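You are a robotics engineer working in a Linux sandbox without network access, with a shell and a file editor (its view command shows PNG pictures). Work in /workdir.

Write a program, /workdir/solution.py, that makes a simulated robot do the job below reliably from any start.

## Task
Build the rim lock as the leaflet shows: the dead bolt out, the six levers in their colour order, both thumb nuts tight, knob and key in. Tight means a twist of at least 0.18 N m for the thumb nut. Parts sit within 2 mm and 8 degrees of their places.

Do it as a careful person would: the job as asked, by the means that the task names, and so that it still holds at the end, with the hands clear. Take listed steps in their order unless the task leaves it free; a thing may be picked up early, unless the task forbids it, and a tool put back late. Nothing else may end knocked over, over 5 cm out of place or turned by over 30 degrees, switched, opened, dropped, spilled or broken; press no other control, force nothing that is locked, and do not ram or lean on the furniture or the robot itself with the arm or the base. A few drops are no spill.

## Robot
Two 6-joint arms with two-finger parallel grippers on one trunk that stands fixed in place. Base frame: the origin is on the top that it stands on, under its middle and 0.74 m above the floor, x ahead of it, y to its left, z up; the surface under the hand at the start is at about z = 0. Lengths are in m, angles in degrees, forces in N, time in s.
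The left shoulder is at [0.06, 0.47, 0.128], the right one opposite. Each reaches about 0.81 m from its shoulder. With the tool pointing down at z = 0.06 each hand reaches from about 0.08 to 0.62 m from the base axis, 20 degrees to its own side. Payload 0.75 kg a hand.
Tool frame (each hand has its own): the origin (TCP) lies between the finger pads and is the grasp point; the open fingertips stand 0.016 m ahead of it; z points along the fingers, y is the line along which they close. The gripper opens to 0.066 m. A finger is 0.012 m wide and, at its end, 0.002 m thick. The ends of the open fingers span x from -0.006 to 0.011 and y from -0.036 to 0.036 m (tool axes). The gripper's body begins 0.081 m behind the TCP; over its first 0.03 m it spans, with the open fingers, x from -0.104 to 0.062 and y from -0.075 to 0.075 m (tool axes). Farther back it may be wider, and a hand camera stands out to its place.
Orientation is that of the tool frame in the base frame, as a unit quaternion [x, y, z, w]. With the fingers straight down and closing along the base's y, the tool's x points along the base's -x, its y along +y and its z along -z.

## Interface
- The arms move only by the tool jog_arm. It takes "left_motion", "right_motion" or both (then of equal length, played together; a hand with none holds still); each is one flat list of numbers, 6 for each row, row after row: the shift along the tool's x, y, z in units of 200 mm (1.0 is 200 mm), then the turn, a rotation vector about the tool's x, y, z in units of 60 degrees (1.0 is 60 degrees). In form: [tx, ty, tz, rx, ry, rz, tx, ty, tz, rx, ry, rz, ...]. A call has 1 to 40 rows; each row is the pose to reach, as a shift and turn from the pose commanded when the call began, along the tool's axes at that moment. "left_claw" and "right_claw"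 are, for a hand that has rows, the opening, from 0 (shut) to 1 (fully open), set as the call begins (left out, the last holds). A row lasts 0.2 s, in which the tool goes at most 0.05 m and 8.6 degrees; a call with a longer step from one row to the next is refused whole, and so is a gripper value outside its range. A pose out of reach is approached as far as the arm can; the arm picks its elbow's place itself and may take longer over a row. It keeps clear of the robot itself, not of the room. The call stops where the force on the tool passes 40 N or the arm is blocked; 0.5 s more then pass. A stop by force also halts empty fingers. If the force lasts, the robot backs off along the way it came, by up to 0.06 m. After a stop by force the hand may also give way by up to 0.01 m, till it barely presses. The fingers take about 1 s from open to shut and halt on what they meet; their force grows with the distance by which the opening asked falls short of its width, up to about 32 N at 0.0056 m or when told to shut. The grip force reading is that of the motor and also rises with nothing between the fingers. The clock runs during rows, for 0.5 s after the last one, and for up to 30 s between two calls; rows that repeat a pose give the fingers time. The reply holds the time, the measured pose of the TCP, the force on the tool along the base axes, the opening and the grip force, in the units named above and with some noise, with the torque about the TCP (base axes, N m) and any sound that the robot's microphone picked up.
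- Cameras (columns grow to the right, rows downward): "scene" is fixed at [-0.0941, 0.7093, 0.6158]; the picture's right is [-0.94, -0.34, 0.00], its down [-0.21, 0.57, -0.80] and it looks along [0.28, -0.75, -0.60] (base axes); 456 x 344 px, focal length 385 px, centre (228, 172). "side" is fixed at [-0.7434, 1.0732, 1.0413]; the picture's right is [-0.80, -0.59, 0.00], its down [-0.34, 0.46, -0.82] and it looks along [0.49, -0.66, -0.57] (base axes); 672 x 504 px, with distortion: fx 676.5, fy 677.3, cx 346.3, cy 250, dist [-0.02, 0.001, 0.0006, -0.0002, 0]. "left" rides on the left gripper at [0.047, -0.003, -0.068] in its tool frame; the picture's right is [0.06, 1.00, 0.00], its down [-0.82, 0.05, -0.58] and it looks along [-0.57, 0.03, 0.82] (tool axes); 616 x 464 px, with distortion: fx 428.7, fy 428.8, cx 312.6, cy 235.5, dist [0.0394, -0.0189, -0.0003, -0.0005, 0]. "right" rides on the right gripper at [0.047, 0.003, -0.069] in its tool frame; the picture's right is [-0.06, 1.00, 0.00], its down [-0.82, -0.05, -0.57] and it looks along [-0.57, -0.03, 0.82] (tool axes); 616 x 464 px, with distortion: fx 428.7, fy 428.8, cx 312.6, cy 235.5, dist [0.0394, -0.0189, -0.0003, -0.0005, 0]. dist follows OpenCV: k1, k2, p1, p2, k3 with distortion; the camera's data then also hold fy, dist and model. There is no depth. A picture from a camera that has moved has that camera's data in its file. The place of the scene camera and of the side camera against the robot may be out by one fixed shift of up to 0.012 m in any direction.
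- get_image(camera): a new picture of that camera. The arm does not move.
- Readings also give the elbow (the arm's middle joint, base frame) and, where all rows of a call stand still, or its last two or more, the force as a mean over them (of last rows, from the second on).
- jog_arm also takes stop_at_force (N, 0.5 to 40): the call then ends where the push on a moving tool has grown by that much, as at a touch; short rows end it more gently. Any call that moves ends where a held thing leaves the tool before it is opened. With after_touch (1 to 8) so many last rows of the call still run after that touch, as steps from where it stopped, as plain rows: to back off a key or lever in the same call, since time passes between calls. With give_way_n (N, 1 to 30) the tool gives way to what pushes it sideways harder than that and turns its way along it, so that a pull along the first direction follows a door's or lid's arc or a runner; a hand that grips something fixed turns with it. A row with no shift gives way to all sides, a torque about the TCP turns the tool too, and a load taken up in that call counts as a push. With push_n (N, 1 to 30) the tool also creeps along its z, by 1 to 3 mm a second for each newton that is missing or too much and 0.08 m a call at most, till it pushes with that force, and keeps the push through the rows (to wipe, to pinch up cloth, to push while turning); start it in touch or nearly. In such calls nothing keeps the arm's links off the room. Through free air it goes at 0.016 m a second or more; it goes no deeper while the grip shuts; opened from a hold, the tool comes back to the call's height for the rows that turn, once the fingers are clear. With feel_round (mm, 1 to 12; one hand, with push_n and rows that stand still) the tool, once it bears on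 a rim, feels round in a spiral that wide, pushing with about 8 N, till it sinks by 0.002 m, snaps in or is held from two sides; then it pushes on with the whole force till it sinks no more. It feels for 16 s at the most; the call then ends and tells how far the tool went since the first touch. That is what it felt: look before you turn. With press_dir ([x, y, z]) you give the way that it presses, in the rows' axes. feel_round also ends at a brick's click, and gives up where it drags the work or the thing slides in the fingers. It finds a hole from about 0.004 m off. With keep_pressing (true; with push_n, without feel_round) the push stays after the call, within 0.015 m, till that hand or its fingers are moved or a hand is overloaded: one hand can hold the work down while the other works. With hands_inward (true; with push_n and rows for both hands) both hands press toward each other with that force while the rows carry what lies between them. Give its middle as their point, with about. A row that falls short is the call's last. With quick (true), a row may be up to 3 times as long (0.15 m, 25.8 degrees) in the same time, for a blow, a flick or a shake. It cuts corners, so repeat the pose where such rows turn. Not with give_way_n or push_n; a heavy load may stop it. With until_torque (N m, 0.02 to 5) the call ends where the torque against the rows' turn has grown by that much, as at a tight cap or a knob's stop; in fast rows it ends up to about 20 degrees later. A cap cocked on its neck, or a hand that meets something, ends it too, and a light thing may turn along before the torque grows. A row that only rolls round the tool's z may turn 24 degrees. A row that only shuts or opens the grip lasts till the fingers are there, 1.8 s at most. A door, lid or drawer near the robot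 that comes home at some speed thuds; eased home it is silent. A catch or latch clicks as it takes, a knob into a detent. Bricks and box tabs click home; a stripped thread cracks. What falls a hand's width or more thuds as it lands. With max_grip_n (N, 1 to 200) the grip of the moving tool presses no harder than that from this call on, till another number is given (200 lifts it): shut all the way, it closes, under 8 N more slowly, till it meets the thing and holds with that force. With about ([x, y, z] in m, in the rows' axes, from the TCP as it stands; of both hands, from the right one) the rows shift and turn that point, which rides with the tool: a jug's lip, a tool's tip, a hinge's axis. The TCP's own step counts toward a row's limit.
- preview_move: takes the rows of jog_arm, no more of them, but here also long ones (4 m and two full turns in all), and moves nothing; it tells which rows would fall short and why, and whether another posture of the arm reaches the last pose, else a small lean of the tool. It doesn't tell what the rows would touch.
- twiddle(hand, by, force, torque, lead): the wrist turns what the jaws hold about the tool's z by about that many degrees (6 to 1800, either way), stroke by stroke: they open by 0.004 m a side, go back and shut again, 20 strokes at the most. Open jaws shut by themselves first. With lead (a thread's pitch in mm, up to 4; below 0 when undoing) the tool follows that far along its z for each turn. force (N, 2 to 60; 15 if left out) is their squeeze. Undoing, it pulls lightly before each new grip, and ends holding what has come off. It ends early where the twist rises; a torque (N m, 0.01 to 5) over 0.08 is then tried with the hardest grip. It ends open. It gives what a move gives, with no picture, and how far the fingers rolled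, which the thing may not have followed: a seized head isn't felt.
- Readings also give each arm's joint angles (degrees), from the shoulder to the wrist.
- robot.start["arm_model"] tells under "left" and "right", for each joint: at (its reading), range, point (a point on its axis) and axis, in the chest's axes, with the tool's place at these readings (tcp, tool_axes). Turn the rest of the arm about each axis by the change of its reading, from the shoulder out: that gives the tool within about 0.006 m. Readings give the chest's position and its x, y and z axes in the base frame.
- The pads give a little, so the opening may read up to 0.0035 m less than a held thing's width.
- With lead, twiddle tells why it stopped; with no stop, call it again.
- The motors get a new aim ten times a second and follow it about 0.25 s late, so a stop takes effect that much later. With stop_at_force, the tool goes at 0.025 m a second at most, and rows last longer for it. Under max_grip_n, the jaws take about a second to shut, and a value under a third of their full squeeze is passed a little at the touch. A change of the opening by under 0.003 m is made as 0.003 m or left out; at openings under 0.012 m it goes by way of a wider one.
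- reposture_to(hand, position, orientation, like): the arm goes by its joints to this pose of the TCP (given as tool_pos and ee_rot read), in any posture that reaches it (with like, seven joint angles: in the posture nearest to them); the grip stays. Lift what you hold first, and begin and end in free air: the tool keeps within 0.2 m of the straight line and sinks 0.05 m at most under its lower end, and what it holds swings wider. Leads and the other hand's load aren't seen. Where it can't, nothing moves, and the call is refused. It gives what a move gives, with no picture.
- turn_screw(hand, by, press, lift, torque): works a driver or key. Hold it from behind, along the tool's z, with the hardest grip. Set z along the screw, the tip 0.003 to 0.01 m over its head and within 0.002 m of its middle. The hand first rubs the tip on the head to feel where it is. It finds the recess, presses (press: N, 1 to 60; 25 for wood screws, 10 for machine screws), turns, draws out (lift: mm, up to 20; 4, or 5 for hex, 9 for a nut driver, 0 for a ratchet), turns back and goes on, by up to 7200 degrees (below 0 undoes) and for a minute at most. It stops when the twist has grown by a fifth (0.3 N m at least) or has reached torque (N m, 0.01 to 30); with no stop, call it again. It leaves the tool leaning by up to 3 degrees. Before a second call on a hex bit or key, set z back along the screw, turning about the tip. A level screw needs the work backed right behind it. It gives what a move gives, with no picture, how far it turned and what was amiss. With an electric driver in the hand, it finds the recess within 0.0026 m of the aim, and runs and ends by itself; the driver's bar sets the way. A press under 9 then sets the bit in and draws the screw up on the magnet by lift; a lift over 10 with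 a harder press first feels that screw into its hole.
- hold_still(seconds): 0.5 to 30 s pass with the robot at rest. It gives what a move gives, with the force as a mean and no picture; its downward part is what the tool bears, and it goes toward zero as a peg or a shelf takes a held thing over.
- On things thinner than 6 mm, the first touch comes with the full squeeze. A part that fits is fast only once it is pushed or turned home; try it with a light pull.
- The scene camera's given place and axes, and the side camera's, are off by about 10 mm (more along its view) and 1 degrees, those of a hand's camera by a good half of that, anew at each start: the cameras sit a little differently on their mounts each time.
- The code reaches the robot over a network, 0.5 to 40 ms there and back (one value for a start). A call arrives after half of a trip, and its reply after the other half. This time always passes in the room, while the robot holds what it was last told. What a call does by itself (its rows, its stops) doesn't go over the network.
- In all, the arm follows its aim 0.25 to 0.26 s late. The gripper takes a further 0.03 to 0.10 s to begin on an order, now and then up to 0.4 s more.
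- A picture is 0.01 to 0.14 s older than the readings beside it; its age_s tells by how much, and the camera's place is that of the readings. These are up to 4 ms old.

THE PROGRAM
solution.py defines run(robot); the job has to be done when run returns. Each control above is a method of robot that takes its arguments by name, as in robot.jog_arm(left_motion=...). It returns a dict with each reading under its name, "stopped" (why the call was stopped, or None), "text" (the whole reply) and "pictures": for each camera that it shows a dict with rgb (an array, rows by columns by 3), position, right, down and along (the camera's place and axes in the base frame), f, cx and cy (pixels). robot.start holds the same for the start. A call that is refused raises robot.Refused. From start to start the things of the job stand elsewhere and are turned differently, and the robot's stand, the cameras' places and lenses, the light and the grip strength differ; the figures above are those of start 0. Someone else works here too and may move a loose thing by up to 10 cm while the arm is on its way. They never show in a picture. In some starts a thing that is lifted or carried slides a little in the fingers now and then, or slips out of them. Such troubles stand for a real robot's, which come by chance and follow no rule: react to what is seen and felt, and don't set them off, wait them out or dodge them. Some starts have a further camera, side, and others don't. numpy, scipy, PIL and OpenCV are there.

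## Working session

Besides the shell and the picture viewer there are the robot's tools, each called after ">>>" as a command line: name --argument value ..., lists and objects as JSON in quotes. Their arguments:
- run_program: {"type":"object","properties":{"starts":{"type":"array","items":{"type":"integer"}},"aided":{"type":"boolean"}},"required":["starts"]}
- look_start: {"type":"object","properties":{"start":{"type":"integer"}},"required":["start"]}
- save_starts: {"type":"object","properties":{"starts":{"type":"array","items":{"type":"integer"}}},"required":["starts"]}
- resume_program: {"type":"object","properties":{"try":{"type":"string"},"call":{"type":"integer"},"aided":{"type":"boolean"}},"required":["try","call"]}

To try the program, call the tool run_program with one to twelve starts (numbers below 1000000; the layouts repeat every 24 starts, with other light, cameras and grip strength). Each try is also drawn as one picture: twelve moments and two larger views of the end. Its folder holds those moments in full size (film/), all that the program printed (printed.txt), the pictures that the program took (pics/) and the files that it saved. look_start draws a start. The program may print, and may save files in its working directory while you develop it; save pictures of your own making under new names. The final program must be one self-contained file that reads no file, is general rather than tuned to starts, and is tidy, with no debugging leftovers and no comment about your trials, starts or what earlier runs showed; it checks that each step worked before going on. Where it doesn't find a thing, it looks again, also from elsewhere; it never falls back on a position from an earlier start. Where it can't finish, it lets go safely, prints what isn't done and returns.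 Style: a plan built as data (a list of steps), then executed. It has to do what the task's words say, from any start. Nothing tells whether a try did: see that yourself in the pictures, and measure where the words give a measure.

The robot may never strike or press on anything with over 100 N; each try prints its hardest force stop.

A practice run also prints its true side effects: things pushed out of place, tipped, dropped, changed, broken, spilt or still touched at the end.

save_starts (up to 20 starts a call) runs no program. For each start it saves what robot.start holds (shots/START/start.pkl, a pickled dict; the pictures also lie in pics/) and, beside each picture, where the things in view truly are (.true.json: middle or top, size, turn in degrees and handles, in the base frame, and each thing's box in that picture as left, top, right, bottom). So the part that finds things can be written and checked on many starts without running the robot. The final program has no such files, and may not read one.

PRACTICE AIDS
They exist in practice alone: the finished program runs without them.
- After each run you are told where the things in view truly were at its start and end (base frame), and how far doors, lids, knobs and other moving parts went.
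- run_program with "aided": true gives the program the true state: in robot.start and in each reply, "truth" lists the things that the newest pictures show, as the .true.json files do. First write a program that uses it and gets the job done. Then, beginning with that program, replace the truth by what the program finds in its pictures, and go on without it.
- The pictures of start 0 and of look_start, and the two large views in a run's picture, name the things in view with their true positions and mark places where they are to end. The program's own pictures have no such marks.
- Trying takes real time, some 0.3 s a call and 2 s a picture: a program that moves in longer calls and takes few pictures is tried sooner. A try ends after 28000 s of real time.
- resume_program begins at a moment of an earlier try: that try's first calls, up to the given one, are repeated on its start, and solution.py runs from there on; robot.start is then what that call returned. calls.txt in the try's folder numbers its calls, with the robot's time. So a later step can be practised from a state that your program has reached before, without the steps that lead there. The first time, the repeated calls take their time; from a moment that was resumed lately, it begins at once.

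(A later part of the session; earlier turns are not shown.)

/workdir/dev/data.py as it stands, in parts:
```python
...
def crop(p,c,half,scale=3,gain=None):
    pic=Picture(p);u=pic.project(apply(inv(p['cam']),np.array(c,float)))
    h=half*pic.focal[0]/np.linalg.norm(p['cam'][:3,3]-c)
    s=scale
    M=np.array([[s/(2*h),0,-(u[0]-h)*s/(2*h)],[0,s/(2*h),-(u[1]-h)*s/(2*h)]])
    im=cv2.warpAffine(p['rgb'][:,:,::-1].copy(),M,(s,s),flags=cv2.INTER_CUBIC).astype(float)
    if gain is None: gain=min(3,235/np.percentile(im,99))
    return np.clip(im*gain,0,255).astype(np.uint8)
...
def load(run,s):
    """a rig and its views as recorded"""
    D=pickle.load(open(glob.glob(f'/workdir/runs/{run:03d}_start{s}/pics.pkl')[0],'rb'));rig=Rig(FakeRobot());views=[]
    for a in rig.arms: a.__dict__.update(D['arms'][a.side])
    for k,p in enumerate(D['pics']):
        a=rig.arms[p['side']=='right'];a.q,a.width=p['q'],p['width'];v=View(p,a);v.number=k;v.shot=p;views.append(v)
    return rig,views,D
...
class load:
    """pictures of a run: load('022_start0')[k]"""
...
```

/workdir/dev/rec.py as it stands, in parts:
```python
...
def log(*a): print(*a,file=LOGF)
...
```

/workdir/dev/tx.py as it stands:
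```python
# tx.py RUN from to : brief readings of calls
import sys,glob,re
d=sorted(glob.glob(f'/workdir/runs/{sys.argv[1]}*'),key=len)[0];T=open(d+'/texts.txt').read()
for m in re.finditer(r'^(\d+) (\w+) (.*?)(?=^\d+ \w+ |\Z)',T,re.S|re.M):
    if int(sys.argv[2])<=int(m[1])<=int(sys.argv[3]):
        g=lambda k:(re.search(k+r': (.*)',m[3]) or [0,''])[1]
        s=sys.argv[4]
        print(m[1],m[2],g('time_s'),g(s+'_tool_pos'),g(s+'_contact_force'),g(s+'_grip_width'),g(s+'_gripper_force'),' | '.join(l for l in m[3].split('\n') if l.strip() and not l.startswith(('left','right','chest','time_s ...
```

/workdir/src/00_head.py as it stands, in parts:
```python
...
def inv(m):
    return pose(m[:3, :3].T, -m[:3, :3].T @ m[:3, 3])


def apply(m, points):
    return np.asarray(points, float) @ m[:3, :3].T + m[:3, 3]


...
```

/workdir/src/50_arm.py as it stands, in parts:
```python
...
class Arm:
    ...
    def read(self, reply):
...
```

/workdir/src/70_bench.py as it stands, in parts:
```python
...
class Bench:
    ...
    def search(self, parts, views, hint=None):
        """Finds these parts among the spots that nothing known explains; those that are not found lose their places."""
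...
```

```bash
cd /workdir && cat > dev/nut.py <<'EOF'
import sys,glob,re
for d in sorted(glob.glob('/workdir/runs/'+sys.argv[1])):
    L=open(d+'/log.txt').read()
    for p in L.split('==== step ')[1:]:
        if 'thumb nut call' not in p.split('\n')[0]: continue
        out=[];n=0
        for l in p.split('\n'):
            w=l.split()
            if ' stroke ' in l: out.append(f'S{w[3]}{w[4][0]}({w[5]},{w[6]})');n=0
            if ' tighten ' in l:
                n+=1
                if n<int(sys.argv[2]): out.append(f'{float(w[3]):.0f}:{w[5]}/{w[6]}')
            if 'SNAG' in l: out.append('SNAG');break
        print(d.split('/')[-1],p[:2],re.search("move \('(\w+)",p) and re.search("move \('(\w+)",p)[1],' '.join(out))
EOF
python3 dev/nut.py '027*' 50 2>/dev/null; python3 dev/nut.py '023_start4' 50 2>/dev/null; python3 dev/tx.py 027_start31 603 646 right | cut -c1-200
```

```text
027_start26 17 right S0T(0.07,0.09) S1T(0.08,0.08) S2T(0.09,0.08) S3T(0.11,0.1) S4T(0.08,0.05) S5T(0.08,0.09) S6F(0.09,-0.03) 45:0.3/24.1 46:0.35/24.1 47:0.37/24.1 48:0.37/24.1 49:0.4/24.5
027_start26 18 left S0T(0.09,0.08) S1T(0.09,0.1) S2T(0.1,0.1) S3T(0.08,0.11) S4T(0.08,0.1) S5T(0.09,0.11) S6F(0.1,0.03) 54:0.34/24.1 55:0.35/24.1 56:0.36/24.1 57:0.38/24.1 58:0.39/24.5 59:0.37/24.1 60:0.21/24.5 61:0.32/24.5 62:0.35/24.5 63:0.35/24.5 64:0.35/24.5 65:0.3/24.5 66:0.31/24.5 67:0.29/24.5 68:0.33/24.5 70:0.09/24.5 72:0.04/24.1 76:0.1/23.8 79:0.17/23.8 81:0.25/23.8 83:0.21/23.8 83:0.31/23.8 84:0.28/23.8 86:0.14/23.4 SNAG
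027_start29 17 right S0T(0.06,0.08) S1T(0.09,0.04) S2T(0.07,0.07) S3T(0.11,0.08) S4T(0.03,0.09) S5T(0.08,0.13) S6F(0.03,0.08) -60:0.27/24.3 -59:0.33/24.3 -58:0.27/24.3 -57:0.36/24.3 -56:0.33/24.3 -55:0.38/24.3
027_start29 18 right S0T(0.08,0.08) S1T(0.05,0.05) S2T(0.1,0.07) S3T(0.03,0.11) S4T(0.06,0.06) S5T(0.07,0.09) S6F(0.07,-0.01) -39:0.26/24.3 -39:0.26/24.3 -38:0.29/24.3 -37:0.31/24.3 -36:0.38/24.3
027_start31 17 right S0T(0.1,0.04) S1T(0.09,0.04) S2T(0.1,0.07) S3T(0.1,0.11) S4T(0.08,0.08) S5T(0.08,0.08) S6F(0.07,-0.01) -32:0.32/24.5 -31:0.36/24.5 -30:0.32/24.5 -29:0.34/24.5 -28:0.38/24.5 -27:0.36/24.5 -26:0.33/24.7 -25:0.34/24.7 -24:0.37/24.7 -23:0.33/24.7 -22:0.31/24.7 -21:0.33/24.8 -20:0.27/24.8 -19:0.28/24.8 -18:0.11/24.7 -14:0.16/24.5 -12:0.22/24.1 -11:0.24/24.1 -10:0.27/23.9 -9:0.26/23.9 -8:0.28/23.9 -7:0.38/23.9 -6:0.32/23.9 -5:0.37/23.9 -4:0.31/23.9 -3:0.36/23.9 -2:0.33/23.9 -1:0.37/23.9 -0:0.34/23.8 1:0.2/23.6 2:0.25/23.6 3:0.12/22.9 6:0.13/22.1 9:0.11/21.8 SNAG
027_start31 18 right SNAG
027_start33 17 right S0T(0.08,0.06) S1T(0.11,0.09) S2T(0.11,0.12) S3T(0.1,0.07) S4T(0.1,0.09) S5T(0.07,0.05) S6F(0.11,-0.05) -41:0.36/24.2 -40:0.4/24.2
027_start33 18 right S0T(0.09,0.06) S1T(0.08,0.1) S2T(0.08,0.06) S3T(0.11,0.1) S4T(0.05,0.11) S5T(0.09,0.08) S6F(0.12,-0.02) -42:0.34/24.1 -41:0.33/24.1 -40:0.4/24.2
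027_start41 17 right S0T(0.05,0.04) S1T(0.06,0.09) S2T(0.05,0.06) S3T(0.09,0.08) S4T(0.06,0.09) S5T(0.09,0.08) S6F(0.07,0.02) -34:0.27/24.4 -33:0.36/24.4 -32:0.41/24.4
027_start41 18 right S0T(0.09,0.06) S1T(0.05,0.11) S2T(0.07,0.09) S3T(0.07,0.11) S4T(0.06,0.09) S5T(0.08,0.07) S6F(0.06,-0.04) -40:0.29/24.4 -39:0.35/24.4 -38:0.34/24.4 -37:0.34/24.4 -36:0.34/24.4 -35:0.33/24.4 -34:0.33/24.4 -33:0.33/24.4 -32:0.38/24.4
027_start46 17 left S0T(0.05,0.07) S1T(0.08,0.11) S2T(0.09,0.07) S3T(0.06,0.05) S4T(0.07,0.03) S5T(0.09,0.04) S6F(0.09,0.07) -44:0.32/24.4 -43:0.36/24.4 -42:0.36/24.4 -41:0.33/24.4 -40:0.31/24.4 -39:0.32/24.6 -38:0.29/24.6 -37:0.36/24.6 -36:0.32/24.6 -35:0.27/24.6 -34:0.27/24.6 -33:0.3/24.6 -32:0.24/24.6 -31:0.35/24.6 -30:0.36/24.6 -29:0.12/24.6 -26:0.17/24.4 -24:0.15/24.2 -22:0.21/23.9 -21:0.23/23.9 -20:0.21/23.9 -19:0.26/23.9 -18:0.25/23.9 -17:0.31/23.9 -16:0.34/23.9 -15:0.35/23.9 -14:0.32/23.9 -13:0.38/23.9 -13:0.35/23.9 -11:0.03/23.5 -8:0.0/23.0 -5:0.12/22.3 -2:0.16/21.9 SNAG
023_start4 17 right S0T(0.07,0.05) S1T(0.09,0.1) S2T(0.13,0.04) S3T(0.11,0.09) S4T(0.07,0.12) S5T(0.07,0.08) S6F(0.11,-0.03) -55:0.4/24.2
023_start4 18 right S0T(0.12,0.08) S1T(0.1,0.08) S2T(0.07,0.08) S3T(0.08,0.09) S4T(0.09,0.1) S5T(0.04,0.06) S6F(0.09,-0.05) -12:0.31/24.1 -11:0.33/24.1 -10:0.34/24.1 -9:0.37/24.2 -8:0.33/24.2 -7:0.34/24.2 -6:0.4/24.2
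603 jog_arm 959.4 [0.1446, -0.0514, 0.0585] [0.3, -0.8, -0.4] 0.0344 0.0 
604 jog_arm 961.3 [0.144, -0.0519, 0.0582] [1.5, -0.5, -0.6] 0.0243 24.1 
605 jog_arm 962.6 [0.144, -0.0519, 0.0582] [1.3, 0.1, 0.3] 0.0243 24.4 
606 jog_arm 966.1 [0.1443, -0.0524, 0.0581] [0.5, -0.7, 1.9] 0.0243 23.9 stopped in row 14 (right hand): the torque grew by the amount asked; the commanded pose is now the measured one
607 reposture_to 966.8 [0.1443, -0.0524, 0.0581] [1.4, 1.4, 1.6] 0.0243 23.8 
608 jog_arm 967.8 [0.1442, -0.052, 0.0581] [0.7, 2.7, 1.2] 0.0245 24.0 
609 jog_arm 968.7 [0.1442, -0.0519, 0.0581] [2.3, 2.0, 0.7] 0.0245 24.2 
610 jog_arm 969.6 [0.1442, -0.052, 0.0581] [0.4, 0.2, -0.3] 0.0245 24.2 
611 jog_arm 970.5 [0.1442, -0.0521, 0.0581] [1.6, 2.0, 3.0] 0.0245 23.8 
612 jog_arm 971.4 [0.1442, -0.0522, 0.0581] [1.3, 1.0, 3.9] 0.0245 24.0 
613 jog_arm 972.4 [0.1443, -0.0524, 0.0581] [-0.8, -0.4, 0.7] 0.0245 24.0 
614 jog_arm 973.3 [0.1445, -0.0527, 0.0582] [-0.6, -1.2, -0.6] 0.0247 24.2 
615 jog_arm 974.2 [0.1445, -0.0528, 0.0582] [-0.1, -1.2, 0.3] 0.0247 24.5 
616 jog_arm 975.1 [0.1445, -0.0531, 0.0582] [0.1, -0.9, -0.4] 0.0247 23.9 
617 jog_arm 976.1 [0.1445, -0.0532, 0.0582] [0.0, -0.4, 0.6] 0.0247 24.0 
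618 jog_arm 977.0 [0.1444, -0.0534, 0.0583] [-1.4, -1.8, -0.5] 0.0247 24.2 
619 jog_arm 977.9 [0.1444, -0.0536, 0.0583] [0.4, -1.1, 0.0] 0.0248 24.0 
620 jog_arm 978.8 [0.1444, -0.0538, 0.0583] [0.3, -3.9, 1.3] 0.0248 24.5 
621 jog_arm 979.7 [0.1443, -0.0539, 0.0583] [-0.3, -3.5, 0.2] 0.0248 24.0 
622 jog_arm 980.7 [0.1441, -0.0541, 0.058] [-0.5, -2.9, -1.4] 0.0247 24.0 
623 jog_arm 981.6 [0.1441, -0.0549, 0.0583] [-0.2, -3.6, 1.1] 0.0245 24.2 
624 jog_arm 982.5 [0.1438, -0.0552, 0.0583] [1.9, -3.1, 2.2] 0.0241 23.9 
625 jog_arm 983.4 [0.1437, -0.0551, 0.0583] [0.7, -3.4, 4.2] 0.0241 23.9 
626 jog_arm 984.4 [0.1437, -0.0551, 0.0583] [0.7, -2.3, 3.6] 0.0239 23.7 
627 jog_arm 985.3 [0.1436, -0.0552, 0.0583] [0.7, -2.1, 3.8] 0.0239 23.6 
628 jog_arm 986.2 [0.1435, -0.0553, 0.0582] [0.5, -3.2, 2.8] 0.0239 24.1 
629 jog_arm 987.1 [0.1434, -0.0555, 0.0582] [0.8, -3.9, 4.4] 0.0239 24.2 
630 jog_arm 988.0 [0.1434, -0.0556, 0.0582] [-0.2, -4.8, 3.5] 0.0239 24.3 
631 jog_arm 989.0 [0.1433, -0.0558, 0.0582] [-0.3, -5.1, 3.6] 0.0239 23.8 
632 jog_arm 989.9 [0.1431, -0.0556, 0.0581] [-1.0, -5.9, 3.3] 0.0239 23.7 
633 jog_arm 990.8 [0.1431, -0.0558, 0.0581] [-1.4, -6.8, 2.3] 0.0239 24.2 
634 jog_arm 991.7 [0.143, -0.0559, 0.0581] [0.2, -6.1, 1.6] 0.0239 24.1 
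635 jog_arm 992.6 [0.1429, -0.0561, 0.0581] [-1.4, -6.3, 0.9] 0.0239 23.6 
636 jog_arm 993.6 [0.1427, -0.0564, 0.0583] [-1.1, -6.9, 0.2] 0.0238 23.9 
637 jog_arm 994.5 [0.1425, -0.0567, 0.0582] [-2.1, -3.8, 4.9] 0.0236 24.4 
638 jog_arm 995.4 [0.1424, -0.0568, 0.0582] [-0.7, -4.1, 5.3] 0.0236 24.2 
639 jog_arm 996.3 [0.1421, -0.0574, 0.0578] [-1.0, -4.5, 6.1] 0.0229 24.0 
640 jog_arm 997.3 [0.1415, -0.0579, 0.058] [-1.7, -7.4, 5.7] 0.0221 23.7 
641 jog_arm 998.2 [0.141, -0.0583, 0.058] [-2.5, -10.7, 2.1] 0.0218 24.1 
642 jog_arm 999.3 [0.1406, -0.0582, 0.0579] [1.5, 1.2, 1.2] 0.0216 24.3 
643 jog_arm 1001.0 [0.1406, -0.0578, 0.0579] [0.8, 3.2, -0.1] 0.0337 0.0 
644 jog_arm 1003.5 [0.1674, -0.0522, 0.0623] [12.0, 12.7, -3.9] 0.0329 0.0 
645 get_image      taken
646 reposture_to 1004.3 [0.1674, -0.0522, 0.0623] [13.0, 12.5, -3.1] 0.0329 0.0 
```

```bash
cd /workdir && grep -h "gripper_force" runs/027_start*/texts.txt | head -2; for d in runs/02[5-7]_start*; do echo -n "$(basename $d) "; grep -o "gripper_force: [0-9.]*" $d/texts.txt | awk '$2>10{a[NR]=$2;s+=$2;n++}END{printf "%.1f; ", s/n}'; done; echo; sed -n '/==== step 8/,/==== step 9/p' runs/027_start46/log.txt | cut -c1-170 | head -30; head -32 runs/027_start46/log.txt | grep -E "bush|nut|knob|follower|strip"; sed -n '/==== step 12/,/==== step 13/p' runs/027_start41/log.txt | cut -c1-170 | head -24
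```

```text
left_gripper_force: 0.1
right_gripper_force: 0.1
025_start1 30.9; 025_start13 25.0; 025_start16 31.8; 025_start22 32.9; 025_start6 29.0; 025_start8 29.7; 026_start12 27.0; 026_start17 32.3; 026_start19 31.0; 026_start20 33.0; 026_start22 32.7; 026_start3 25.7; 027_start26 31.9; 027_start29 33.0; 027_start31 22.6; 027_start33 33.0; 027_start41 27.0; 027_start46 28.2; 
==== step 8 key bush call 243 cpu 61 real 564
[243 p50] inspect key bush 0 False False
[243 p50] inspect key bush 0 False False
[243 p50] inspect key bush 0 False False
[253 p53] inspect key bush 0 False False
[253 p53] inspect key bush 0 False False
[253 p53] inspect key bush 0 False False
Traceback (most recent call last):
  File "solution.py", line 2435, in run
    try: b.carry_out(step)
         ~~~~~~~~~~~^^^^^^
  File "solution.py", line 2264, in carry_out
    return step.action(self, step)
           ~~~~~~~~~~~^^^^^^^^^^^^
  File "solution.py", line 2204, in fit
    self.bench.find(part)
    ~~~~~~~~~~~~~~~^^^^^^
  File "solution.py", line 1668, in find
    raise Lost(f"the {part.name} was not found")
<run_path>.Lost: the key bush was not found

[362 p101] SNAG GAVE UP
==== step 9 packing washer call 362 cpu 100 real 748
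peg strip [ 13.41 233.51  12.     0.     0.    89.82]
key bush [-82.61 -20.91  -0.17   1.07   0.85   4.9 ]
follower [ 62.1  276.99   2.79  -0.67  -1.84 137.39]
thumb nut [239.97  82.43   0.04  -0.25   0.52  -1.63]
thumb nut [-69.58 188.69  -0.14   1.63   1.77  -0.14]
knob [-38.62 272.21  -0.09   0.19   0.11  24.22]
==== step 12 latch spring call 362 cpu 96 real 1037
[362 p63] move ('right', np.float64(8.1), 23, 0, 15, 1.5, 0, 0)
[362 p63] - None
[365 p64] latch spring 0.56 103 [ 0.73  1.24 -0.1  -0.   -0.05  0.24]
[368 p64] before grip [-0.69  0.05  0.03 -0.08 -0.29  0.15] 0 [-0.7  0.3 -0.2]
[370 p64] after grip [-0.17 -0.16  1.06  0.05  0.07  0.11] 15.5
[370 p64] SNAG the fingers did not close on the latch spring as they should
[378 p65] inspect latch spring 1 False False
[381 p66] inspect latch spring 2 None None
[383 p67] inspect latch spring 3 None None
[393 p71] inspect latch spring 1 False False
[395 p72] inspect latch spring 2 0.39 [-289.64   -8.83    4.94    8.93   -5.74  111.39]
[395 p72] move ('right', np.float64(0.5), 23, 0, 15, 0, 9, 12)
[395 p72] - None
[398 p73] latch spring 0.05 128 [-1.49  0.29  0.67  0.04 -0.17 -0.04]
[398 p73] SNAG the latch spring is not where it was
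[403 p74] inspect latch spring 1 False False
[405 p75] inspect latch spring 2 0.42 [-564.87  -50.91    1.13    2.26  -14.78  -11.59]
[405 p75] SNAG there is no way to take the latch spring
[408 p75] inspect latch spring 0 False False
[408 p75] inspect latch spring 0 False False
[408 p75] inspect latch spring 0 False False
[416 p79] inspect latch spring 1 False False
[418 p80] inspect latch spring 2 0.46 [-559.15 -311.6     2.95    2.72   -2.23   92.3 ]
```

```bash
cd /workdir && for s in 29 26; do sed -n '/==== step 19/,/==== step 20/p' runs/027_start$s/log.txt | grep -v "lower [1-9]" | cut -c1-150 | head -36; done
```

```text
==== step 19 key call 608 cpu 84 real 2463
[608 p103] move ('right', np.float64(0.4), 18.1, 0, 10.1, 0, 0, 0)
[608 p103] - None
[611 p104] key 0.75 194 [-0.06  0.95  1.3  -0.02  0.06  0.31]
[614 p104] before grip [-0.1   0.05 -0.31 -0.6  -0.52 -0.14] 0 [-1.7 -2.7  0.8]
[616 p104] after grip [-0.44  0.4  -0.19 -0.65 -0.61 -0.07] 3.5
[619 p105] in hand 0.7 0.68 0.7 129 [ 0.25 -0.12 -0.31  0.42 -2.4  -0.05]
[619 p105] case 0.59 218 [ 0.02  0.6  -0.01  0.09 -0.04 -0.03]
[619 p105] cover 0.68 187 [ 0.24  0.18 -0.    0.07  0.02  0.03]
[620 p105] over [  0.27   0.74 -19.02  -1.4   -1.55  -0.32] 0 10
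[621 p105]   lower 0 [  0.08   0.39 -17.24  -1.46  -1.33   0.24] [-1.2 -2.3  3.8]
[622 p105]   lower 0 [  0.01   0.44 -17.22  -1.42  -1.18   0.31] [-2.7 -4.1  4.5]
[646 p106] in hand 0.68 0.67 0.68 126 [-0.1  -0.04 -0.26  0.41 -0.56  0.07]
[646 p106] case 0.65 216 [ 0.06 -0.01 -0.26 -0.01  0.04 -0.07]
[646 p106] cover 0.74 185 [-0.01  0.03 -0.01  0.01  0.01  0.03]
[647 p106] over [ -0.1   -0.82 -19.    -0.28  -0.58  -0.08] 0 10
[648 p106]   lower 0 [ -0.09  -0.38 -17.48  -0.22  -0.43  -0.1 ] [ 0.2 -2.5  1.9]
[649 p106]   lower 0 [ -0.58  -0.27 -17.47  -0.2   -0.32  -0.11] [-0.5 -3.6  2.1]
[673 p107] in hand 0.64 0.67 0.64 144 [ 0.09 -0.02 -0.34  0.13 -0.01 -0.01]
[673 p107] case 0.65 216 [-0.34  0.1   0.32 -0.04 -0.05  0.12]
[673 p107] cover 0.75 188 [-0.01  0.   -0.01  0.02  0.   -0.  ]
[675 p107] over [ -0.14   0.02 -19.33  -0.09  -1.22  -0.01] 0 10
[676 p107]   lower 0 [ -0.01  -0.16 -17.07  -0.07  -1.12  -0.07] [-0.8 -2.9  0.7]
[677 p107]   lower 0 [  0.14  -0.24 -17.04  -0.06  -1.07  -0.07] [-1.9 -4.   2.5]
[701 p108] in hand 0.63 0.65 0.63 150 [ 0.04 -0.   -0.32  0.03  0.13 -0.12]
[701 p108] case 0.67 220 [ 0.11  0.07 -0.22 -0.03 -0.03 -0.08]
[701 p108] cover 0.77 190 [-0.01 -0.   -0.01  0.01 -0.    0.02]
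[705 p108] over [  0.02   0.09 -20.29   0.17  -1.07   0.2 ] 0 10
[706 p108]   lower 0 [  1.12  -0.38 -18.96   0.02  -1.21  -0.04] [ 0.  -0.2  0.4]
[730 p109] in hand 0.62 0.63 0.62 145 [-0.07  0.03 -0.12 -0.38  0.06 -0.04]
[730 p109] case 0.65 219 [-0.06 -0.25  0.1  -0.02 -0.03  0.04]
[730 p109] cover 0.75 185 [ 0.01  0.01 -0.01  0.02  0.02 -0.03]
[734 p109] over [  0.39   0.09 -20.85   0.28  -1.53   0.1 ] 0 10
[735 p109]   lower 0 [  1.09   0.06 -19.96   0.27  -1.61   0.11] [ 0.  -0.5  1. ]
[759 p110] in hand 0.66 0.66 0.66 148 [-0.01 -0.02 -0.19  0.08  0.05  0.01]
[759 p110] case 0.67 219 [-0.11  0.17  0.05  0.04 -0.   -0.07]
==== step 19 key call 883 cpu 113 real 3695
[886 p128] move ('right', np.float64(0.4), 18.1, 0, 10.1, 0, 0, 0)
[886 p128] - None
[891 p129] key 0.75 171 [0.47 0.64 0.97 0.67 0.05 0.08]
[894 p129] before grip [-0.46 -0.03 -0.65 -0.37 -0.25 -0.1 ] 0 [-0.6 -1.8 -0.3]
[896 p129] after grip [-1.01  0.09 -0.5  -0.36 -0.35 -0.15] 3.6
[899 p130] in hand 0.66 0.64 0.66 136 [-0.19 -0.09  0.26  0.36  1.07  0.47]
[899 p130] case 0.54 268 [-0.66 -0.63  0.16  0.07 -0.02  0.61]
[899 p130] cover 0.68 198 [ 0.89  0.09 -0.02  0.04  0.02 -0.04]
[904 p130] over [ -0.65   0.62 -20.63   1.12  -1.18  -0.17] 0 11
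[905 p130]   lower 0 [ -0.84  -0.2  -18.87   1.02  -1.02  -0.19] [-1.3 -3.8  0.6]
[906 p130]   lower 0 [  0.53  -0.09 -18.92   0.99  -1.31  -0.19] [-0.6 -1.  -0.3]
[930 p131] in hand 0.55 0.57 0.55 125 [-0.53 -0.02 -0.41  0.01 -2.59  0.21]
[930 p131] case 0.51 265 [ 0.28 -0.05 -0.21  0.06  0.01 -0.03]
[930 p131] cover 0.69 189 [ 0.03 -0.    0.01  0.   -0.01 -0.03]
[935 p131] over [  0.44  -0.03 -18.97  -2.24  -1.36   0.16] 0 11
[936 p131]   lower 0 [  0.33   0.08 -17.25  -2.22  -1.21   0.14] [-0.1 -3.   2.6]
[937 p131]   lower 0 [  0.33   0.08 -17.25  -2.22  -1.21   0.14] [-0.2 -0.8  2.7]
[961 p132] in hand 0.6 0.53 0.6 130 [ 0.93 -0.04 -0.66 -0.36 -1.34 -0.16]
[961 p132] case 0.56 270 [-0.2   0.23  0.11 -0.06  0.1  -0.01]
[961 p132] cover 0.71 191 [-0.01 -0.04  0.02 -0.01  0.01  0.03]
[962 p132] over [  0.5    0.07 -20.81  -1.73  -1.75   0.19] 0 11
[963 p132]   lower 0 [  0.22  -0.08 -18.33  -1.76  -1.51   0.13] [-0.6 -1.7 -0.2]
[964 p132]   lower 0 [  0.36  -0.42 -17.72  -1.77  -1.47   0.15] [ 0.4 -2.4  3. ]
[988 p133] in hand 0.57 0.53 0.57 132 [-0.01 -0.01 -0.14  0.42 -0.09 -0.02]
[988 p133] case 0.57 263 [ 0.06 -0.25 -0.04 -0.11 -0.09  0.02]
[988 p133] cover 0.73 190 [ 0.02  0.03 -0.   -0.   -0.   -0.04]
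[990 p133] over [ -0.16   0.39 -20.84  -0.26  -1.1   -0.1 ] 0 11
[991 p133]   lower 0 [  1.56  -0.89 -20.3   -0.54  -1.4    0.07] [-0.7  0.3  1. ]
[995 p133]   lower 0 [  0.22   0.14 -17.38  -0.22  -0.88   0.14] [-0.5 -2.9  2. ]
[1017 p133]   lower 0 [ -0.03  -1.84 -15.25   0.14  -0.64   0.12] [ 0.1 -1.2  1.4]
[1023 p133]   lower 0 [ -0.34  -1.32 -12.99   1.15  -0.6    0.07] [ 0.7 -1.6  0.8]
[1029 p133]   lower 0 [ 0.18 -1.45 -9.41  1.6  -0.41 -0.17] [-1.4 -3.2  5.4]
[1053 p134] in hand 0.58 0.58 0.58 134 [ 0.05  0.01 -0.18  0.11  0.67 -0.14]
[1053 p134] case 0.6 274 [ 0.37 -0.09  0.   -0.03 -0.03 -0.01]
[1053 p134] cover 0.74 196 [-0.    0.01  0.02 -0.    0.01 -0.01]
```

```bash
cd /workdir && cat dev/ins.py; python3 - <<'EOF'
import glob,re,numpy as np
for d in sorted(glob.glob('/workdir/runs/02[3-7]_start*')):
    L=open(d+'/log.txt').read()
    for p in L.split('==== step ')[1:]:
        if ' key call' not in p.split('\n')[0]: continue
        mv=re.search(r"move \('(\w+)'",p)
        for g in p.split('] over ')[1:]:
            R=[(int(m[1]),np.array(m[2].split(),float)) for m in re.finditer(r'lower (\d+) \[(.*?)\]',g.split('set down')[0])]
            if not R: continue
            M=np.array([r[1] for r in R]);ins=M[(M[:,2]>-13)];top=M[M[:,2]<-15]
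            print(d.split('/')[-1],mv and mv[1][0],len(R),'top h',(-np.median(top[1:,2])).round(1) if len(top)>2 else '-', 'inside',ins.mean(0).round(1) if len(ins) else '', 'end',-M[-1,2])
EOF
```

```text
import glob,re,sys
name=sys.argv[1]
for f in sorted(glob.glob(f'/workdir/runs/{sys.argv[2]}_*/log.txt')):
    on=False;out=[]
    for l in open(f):
        if l.startswith('===='): on=re.match(r'==== step \d+ '+name+' call',l)
        if not on: continue
        v=lambda i:[float(x) for x in re.findall(r'-?\d+\.\d*',l.split('[')[i].split(']')[0])]
        if 'in hand' in l: a=v(2);out.append(f'\n   hand x{a[0]:.1f} z{a[2]:.1f} p{a[4]:.1f}:')
        if '] over' in l or ' lower ' in l: a=v(2);out.append(f'({a[0]:.1f},{a[1]:.1f}|{-a[2]:.1f})')
        if '] move' in l: out.append(l.split("'")[1][0] if "'" in l else '-')
    if out: print(f.split('/')[-2],''.join(out))
023_start4 r 6 top h 17.2 inside  end 17.21
023_start4 r 15 top h 17.6 inside [ 0.1  0.9 -6.3  0.2  0.5 -0.1] end 2.04
025_start1 r 10 top h 17.9 inside [ 0.4  0.8 -6.3 -0.1  0.5  0.1] end 1.92
025_start13 r 12 top h 17.5 inside [-0.   0.  -4.8  0.5  0.4 -0. ] end 1.99
025_start16 l 4 top h - inside [-0.1  0.7 -6.8 -0.2  0.5 -0. ] end 0.64
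025_start6 r 6 top h 17.3 inside  end 17.15
025_start6 r 7 top h 16.2 inside  end 16.15
025_start6 r 6 top h 17.0 inside  end 16.98
025_start6 r 11 top h 17.5 inside [-0.5  0.6 -5.3  0.2  0.3 -0.2] end 1.86
025_start8 r 5 top h 17.5 inside  end 17.46
025_start8 r 6 top h 17.6 inside  end 17.53
025_start8 r 10 top h 17.8 inside [-0.  -1.4 -5.1  0.1  0.   0. ] end 2.15
026_start12 r 11 top h 17.4 inside  end 17.07
026_start12 r 10 top h 17.4 inside  end 17.11
026_start12 r 15 top h 17.8 inside [-0.5  0.9 -5.7  0.6  0.4 -0. ] end 1.96
026_start17 r 10 top h 17.6 inside  end 17.45
026_start17 r 12 top h 17.5 inside  end 17.32
026_start17 r 5 top h - inside [-0.4 -0.5 -4.8 -1.5  0.1  0. ] end 0.58
026_start19 r 11 top h 17.1 inside [-0.6  0.8 -4.5 -0.1  0.7 -0.1] end 1.52
026_start20 r 11 top h 17.8 inside  end 17.71
026_start20 r 12 top h 16.9 inside [-0.5  0.7 -4.1  0.9  0.8  0.1] end 1.47
026_start22 l 14 top h 16.7 inside [ 0.7  0.7 -5.6 -0.2  0.6  0.1] end 1.01
026_start3 r 11 top h 17.3 inside [-0.2  0.6 -5.4  0.9  0.4  0. ] end 1.85
027_start26 r 12 top h 16.5 inside  end 16.58
027_start26 r 12 top h 17.1 inside  end 16.95
027_start26 r 12 top h 17.4 inside  end 17.14
027_start26 r 33 top h 17.2 inside [  0.   -1.1 -10.    1.2  -0.1   0. ] end 8.97
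027_start26 r 20 top h 17.5 inside [ 0.2 -0.  -9.6  0.7  0.1  0. ] end 9.02
027_start26 r 15 top h - inside [-0.  -0.1 -9.3  0.2 -0.4 -0. ] end 8.54
027_start26 r 18 top h 17.5 inside [ 0.2 -0.1 -8.8  0.8 -0.3 -0. ] end 8.43
027_start26 r 12 top h 16.6 inside  end 16.28
027_start26 r 12 top h 17.1 inside  end 17.03
027_start26 r 12 top h 17.4 inside  end 17.04
027_start26 r 12 top h 17.1 inside  end 16.96
027_start26 r 22 top h 17.0 inside [ 0.3 -0.7 -9.6  1.4 -0.   0. ] end 8.88
027_start26 r 13 top h 16.5 inside  end 16.33
027_start26 r 13 top h 16.9 inside  end 16.74
027_start26 r 12 top h 17.0 inside  end 16.77
027_start26 r 11 top h 17.0 inside  end 16.96
027_start26 r 13 top h 17.0 inside  end 16.78
027_start26 r 12 top h 17.0 inside  end 16.63
027_start26 r 12 top h 18.2 inside  end 17.81
027_start26 r 12 top h 17.9 inside  end 17.58
027_start26 r 12 top h 17.7 inside  end 17.19
027_start26 r 12 top h 16.9 inside  end 16.65
027_start26 r 14 top h - inside [-0.7  0.  -9.3 -0.3 -0.9 -0. ] end 9.08
027_start26 r 15 top h - inside [-1.3 -0.1 -9.1 -0.6 -1.  -0.4] end 8.8
027_start26 r 11 top h 18.0 inside  end 18.01
027_start26 r 11 top h 18.0 inside  end 17.61
027_start26 r 18 top h 17.0 inside [-0.8 -0.1 -9.6  0.1 -1.2  0.2] end 9.23
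027_start26 r 16 top h 15.8 inside [-1.   0.1 -9.4  0.2 -0.7  0. ] end 9.14
027_start26 r 12 top h 16.7 inside  end 16.25
027_start26 r 12 top h 17.1 inside  end 16.81
027_start26 r 12 top h 17.9 inside  end 17.53
027_start26 r 16 top h - inside [-0.6 -0.1 -9.5 -0.3 -1.8  0.1] end 9.17
027_start26 r 19 top h 16.9 inside [-0.8  0.  -9.1 -0.7 -2.3 -0.3] end 8.95
027_start26 r 15 top h - inside [-0.9  0.1 -9.7 -0.5 -2.5 -0.2] end 9.43
027_start26 r 12 top h 17.7 inside  end 17.34
027_start26 r 12 top h 17.5 inside  end 17.3
027_start26 r 18 top h 17.0 inside [-0.5  0.  -9.6  0.2 -1.4  0.4] end 9.12
027_start26 r 17 top h 17.1 inside [-0.9 -0.  -9.3 -0.8 -1.6 -0.4] end 9.06
027_start29 r 12 top h 17.1 inside  end 16.81
027_start29 r 12 top h 17.2 inside  end 17.1
027_start29 r 12 top h 16.9 inside  end 16.78
027_start29 r 11 top h 17.2 inside  end 17.05
027_start29 r 11 top h 17.1 inside  end 16.98
027_start29 r 12 top h 16.9 inside  end 16.47
027_start29 r 12 top h 17.0 inside  end 16.36
027_start29 r 12 top h 16.6 inside [-0.2 -0.1 -6.   0.2  0.5  0.1] end 1.1
027_start33 r 17 top h 16.3 inside [ 0.4 -1.2 -5.2 -1.1  0.4 -0. ] end 0.9
027_start41 r 19 top h 17.1 inside [-0.2 -0.  -8.9  0.2  0.6 -0.1] end 8.75
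027_start41 r 16 top h - inside [ 0.1  0.1 -9.   0.2  0.   0. ] end 8.82
027_start41 r 16 top h - inside [ 0.1  0.  -8.8  0.3 -0.1  0.1] end 8.45
027_start41 r 20 top h 17.1 inside [-0.  -1.1 -7.4 -0.3  0.2  0. ] end 1.57
```

```bash
cd /workdir && cat dev/pv.py; python3 dev/pv.py 027_start29 105z 105oz 107z 107oz
```

```text
# pv.py run idx... : pictures of a run with believed places overlaid (append r for raw)
exec(open('/workdir/dev/data.py').read())
K=kinds();D=load(sys.argv[1]);ims=[];lab=[]
for a in sys.argv[2:]:
    k=int(a.rstrip('rzo'));p=D[k];pic=Picture(p);items=[]
    if 'o' in a:
        items=[(K[n].shape if n in K else case_shape(),inv(p['cam'])@M) for n,M in p['places'] if M is not None and (n in K or n=='case') and not(p['held'] and p['held'][0]==n) and np.linalg.norm((inv(p['cam'])@M)[:3,3])<250]
        if p['held']: items.append((K[p['held'][0]].shape,inv(p['Y'])@p['held'][1]))
    ims.append(overlay(pic,items,2,(130,40,490,312) if 'z' in a else None));lab.append(a)
n=len(ims);cols=1 if n==1 else 2 if n<=4 else 3;w=1500//cols if n>1 else 1100
cv2.imwrite('/workdir/tmp/a.png',fitmont(ims,cols,w,w*3//4,lab))
```

View /workdir/tmp/a.png

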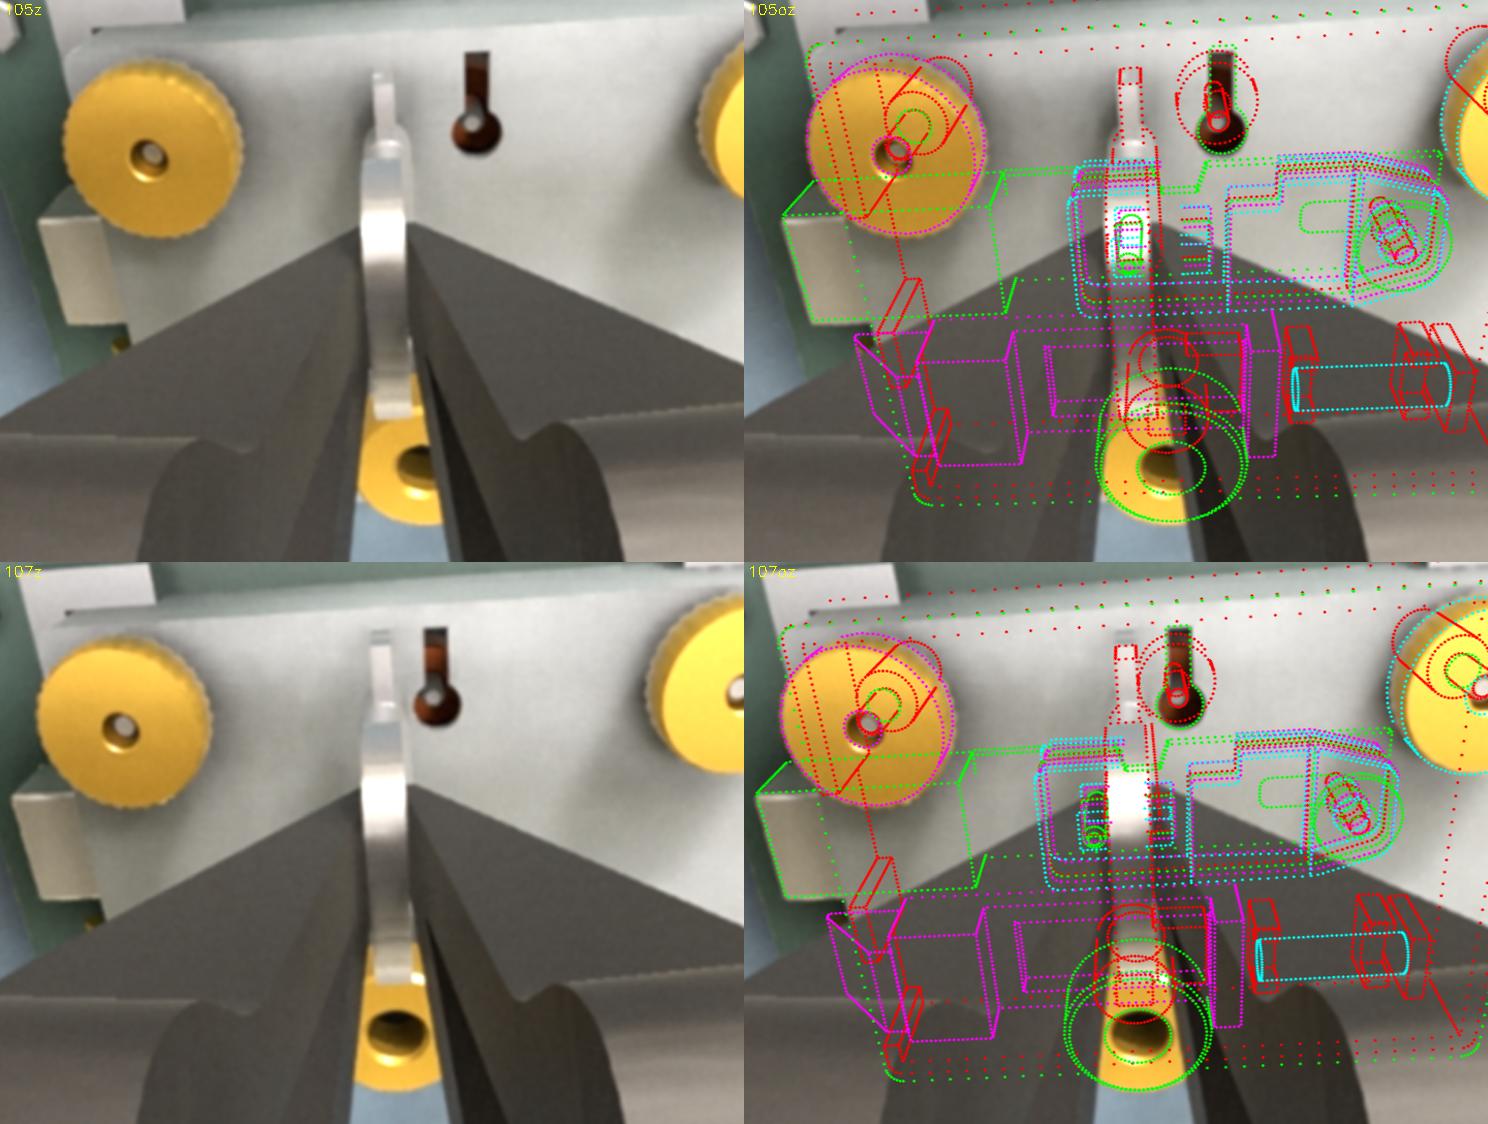

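```bash
cd /workdir && python3 dev/ins.py key '027' | grep -A4 -E "start41|start33" | cut -c1-420; python3 dev/ins.py key '026' | cut -c1-300 | grep -E "\|[0-2]\.[0-9]\)$"; python3 - <<'EOF'
exec(open('/workdir/dev/data.py').read())
ims=[]
for r in ('027_start26','027_start29','026_start17','027_start41'):
    D=load(r);c=[]
    for k,p in enumerate(D.pics):
        M=dict(p['places'])['key']
        if M is None or p['held']: continue
        e=apply(inv(M),p['cam'][:3,3])-[0,-5,5];u=apply(inv(p['cam'])@M,[0,-5,5])
        if u[2]>0 and abs(u[0]/u[2])<.6 and -.5<u[1]/u[2]<.05: c.append((abs(e[0])/np.linalg.norm(e)**2,k,M))
    for _,k,M in sorted(c,key=lambda x:-x[0])[:2]:
        p=D[k];ims.append(crop(p,apply(M,[0,-5,8]),16,370))
cv2.imwrite('tmp/a.png',np.vstack([np.hstack(ims[:4]),np.hstack(ims[4:8])]))
EOF
```

```text
027_start33 r
   hand x-0.1 z0.6 p-1.5:(0.1,0.2|19.4)(0.8,0.3|16.4)(0.8,0.3|16.3)(0.8,0.4|16.3)(0.7,-0.3|16.2)(1.5,-0.1|16.4)(1.1,-0.4|16.3)(0.5,-1.7|13.4)(-0.1,-1.2|9.9)(0.9,-1.4|6.3)(0.9,-1.5|6.2)(0.7,-1.4|6.2)(0.4,-1.1|6.2)(0.6,-1.2|6.2)(0.3,-1.0|6.2)(-0.1,-0.8|3.0)(0.2,-1.1|0.9)(0.4,-1.1|0.9)
027_start41 r
   hand x0.3 z-0.6 p-0.3:(0.8,-0.8|19.2)(1.7,0.3|17.1)(1.2,0.4|17.1)(0.8,0.2|17.1)(0.7,-0.0|17.1)(0.5,0.5|17.2)(1.4,-0.3|16.9)(-0.6,0.2|13.1)(-0.9,0.3|9.4)(-0.4,-0.1|8.9)(-0.3,-0.2|8.9)(-0.3,0.1|8.8)(-0.2,0.1|8.6)(-0.1,-0.1|8.9)(-0.1,-0.1|8.9)(-0.1,-0.0|9.4)(-0.1,-0.1|8.8)(-0.1,-0.2|8.9)(-0.4,0.1|8.9)(-0.1,-0.2|8.8)
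   hand x0.1 z-0.3 p0.1:(0.6,0.6|19.6)(0.2,-0.0|17.0)(-0.6,0.2|14.9)(-0.7,0.2|13.5)(-0.2,0.1|10.8)(0.2,0.2|8.9)(0.3,0.1|8.9)(0.1,0.1|8.8)(-0.1,0.1|8.8)(0.2,-0.0|8.8)(0.1,0.1|8.8)(0.6,-0.1|8.8)(-0.2,0.1|8.9)(0.1,-0.2|8.9)(0.2,-0.2|8.9)(0.1,0.4|9.0)(0.1,0.1|8.8)
   hand x0.1 z-0.2 p0.1:(0.2,0.1|20.9)(-0.6,-0.0|17.5)(-0.4,0.2|15.1)(-0.1,0.1|13.5)(-0.3,0.3|11.3)(0.3,0.0|8.7)(0.4,0.0|8.7)(0.4,0.0|8.7)(-0.5,0.4|8.7)(0.2,0.1|8.6)(0.0,-0.1|8.7)(0.1,-0.1|8.7)(0.4,-0.1|8.5)(0.3,-0.1|8.7)(0.1,-0.2|8.5)(0.0,0.1|8.6)(0.1,-0.2|8.4)
   hand x-0.1 z-0.3 p-1.3:(-0.2,0.6|19.5)(-0.1,0.3|17.3)(-0.1,0.3|17.3)(0.2,0.2|17.2)(0.5,0.5|17.2)(0.8,-0.1|17.1)(-0.0,0.5|16.9)(0.5,-0.5|17.1)(0.1,1.1|17.0)(0.6,0.4|16.9)(-0.4,-1.2|14.4)(-0.3,-1.1|12.8)(0.1,-1.4|12.2)(-0.5,-1.0|9.5)(0.4,-1.4|8.8)(-0.2,-1.4|8.8)(-0.2,-1.1|8.6)(-0.3,-1.1|7.0)(0.3,-0.8|3.2)(0.1,-0.7|1.6)(0.2,-0.7|1.6)
   hand x0.0 z-0.5 p0.3:(0.4,-0.1|20.8)(0.9,-0.4|17.8)(1.0,-0.4|17.8)(0.7,-0.3|17.8)(1.3,0.2|17.9)(2.0,-0.6|18.2)(0.5,-1.2|17.7)(0.6,0.9|17.8)(2.2,-1.1|17.6)(2.1,-1.6|17.6)(-0.0,1.4|17.4)(-0.5,1.3|15.4)(-0.8,1.1|12.1)(-0.5,0.8|6.7)(-0.5,0.9|2.0)(-0.4,0.9|2.0)
   hand x-0.8 z0.6 p-2.9:(0.6,-0.8|19.9)(0.5,-1.0|16.2)(-1.2,0.1|11.9)(-0.7,-0.1|5.4)(0.5,-1.0|1.1)(-0.1,-0.8|0.6)
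   hand x0.6 z-0.2 p0.3:(0.2,0.4|20.0)(-1.2,0.1|17.1)(-0.3,-0.2|17.2)(-0.6,-0.1|17.2)(0.4,0.1|17.1)(0.1,0.1|17.1)(-0.4,-0.5|17.0)(-0.7,0.8|17.1)(-0.8,0.7|10.3)(-0.7,0.8|4.8)(-0.6,0.9|1.5)(-0.3,0.8|1.5)
   hand x-0.6 z0.5 p-0.4:(0.6,-0.5|21.2)(-1.9,-0.2|18.0)(-0.5,-0.4|17.1)(0.1,-0.4|17.0)(0.2,-0.2|16.9)(-0.2,0.1|16.8)(0.0,-0.2|16.9)(0.2,1.3|17.0)(-0.3,0.9|13.2)(-0.0,1.0|10.0)(-0.7,0.6|3.4)(-0.7,0.5|1.5)(-0.7,0.5|1.5)
   hand x-0.7 z0.4 p-0.3:(-0.4,-0.4|20.3)(0.8,-0.1|16.8)(0.7,-0.1|16.7)(0.7,-0.1|16.7)(1.2,-0.1|16.7)(0.8,0.2|16.7)(1.2,1.0|16.7)(1.2,-1.1|16.6)(0.8,0.1|16.5)(0.4,1.6|11.6)(0.6,0.5|6.5)(1.1,0.6|6.5)(1.2,0.7|6.5)(0.6,0.4|1.6)(0.5,0.3|1.0)
   hand x-0.0 z-0.2 p0.1:(-0.5,-0.2|19.6)(-0.6,-0.1|17.3)(-0.1,-0.1|17.3)(-0.1,-0.1|17.4)(1.0,-0.5|17.4)(-0.2,0.2|17.3)(1.0,-0.9|17.3)(-0.9,1.4|12.4)(-0.2,0.1|7.9)(0.0,0.6|3.3)(-0.1,0.5|1.8)(-0.0,0.4|1.9)
```

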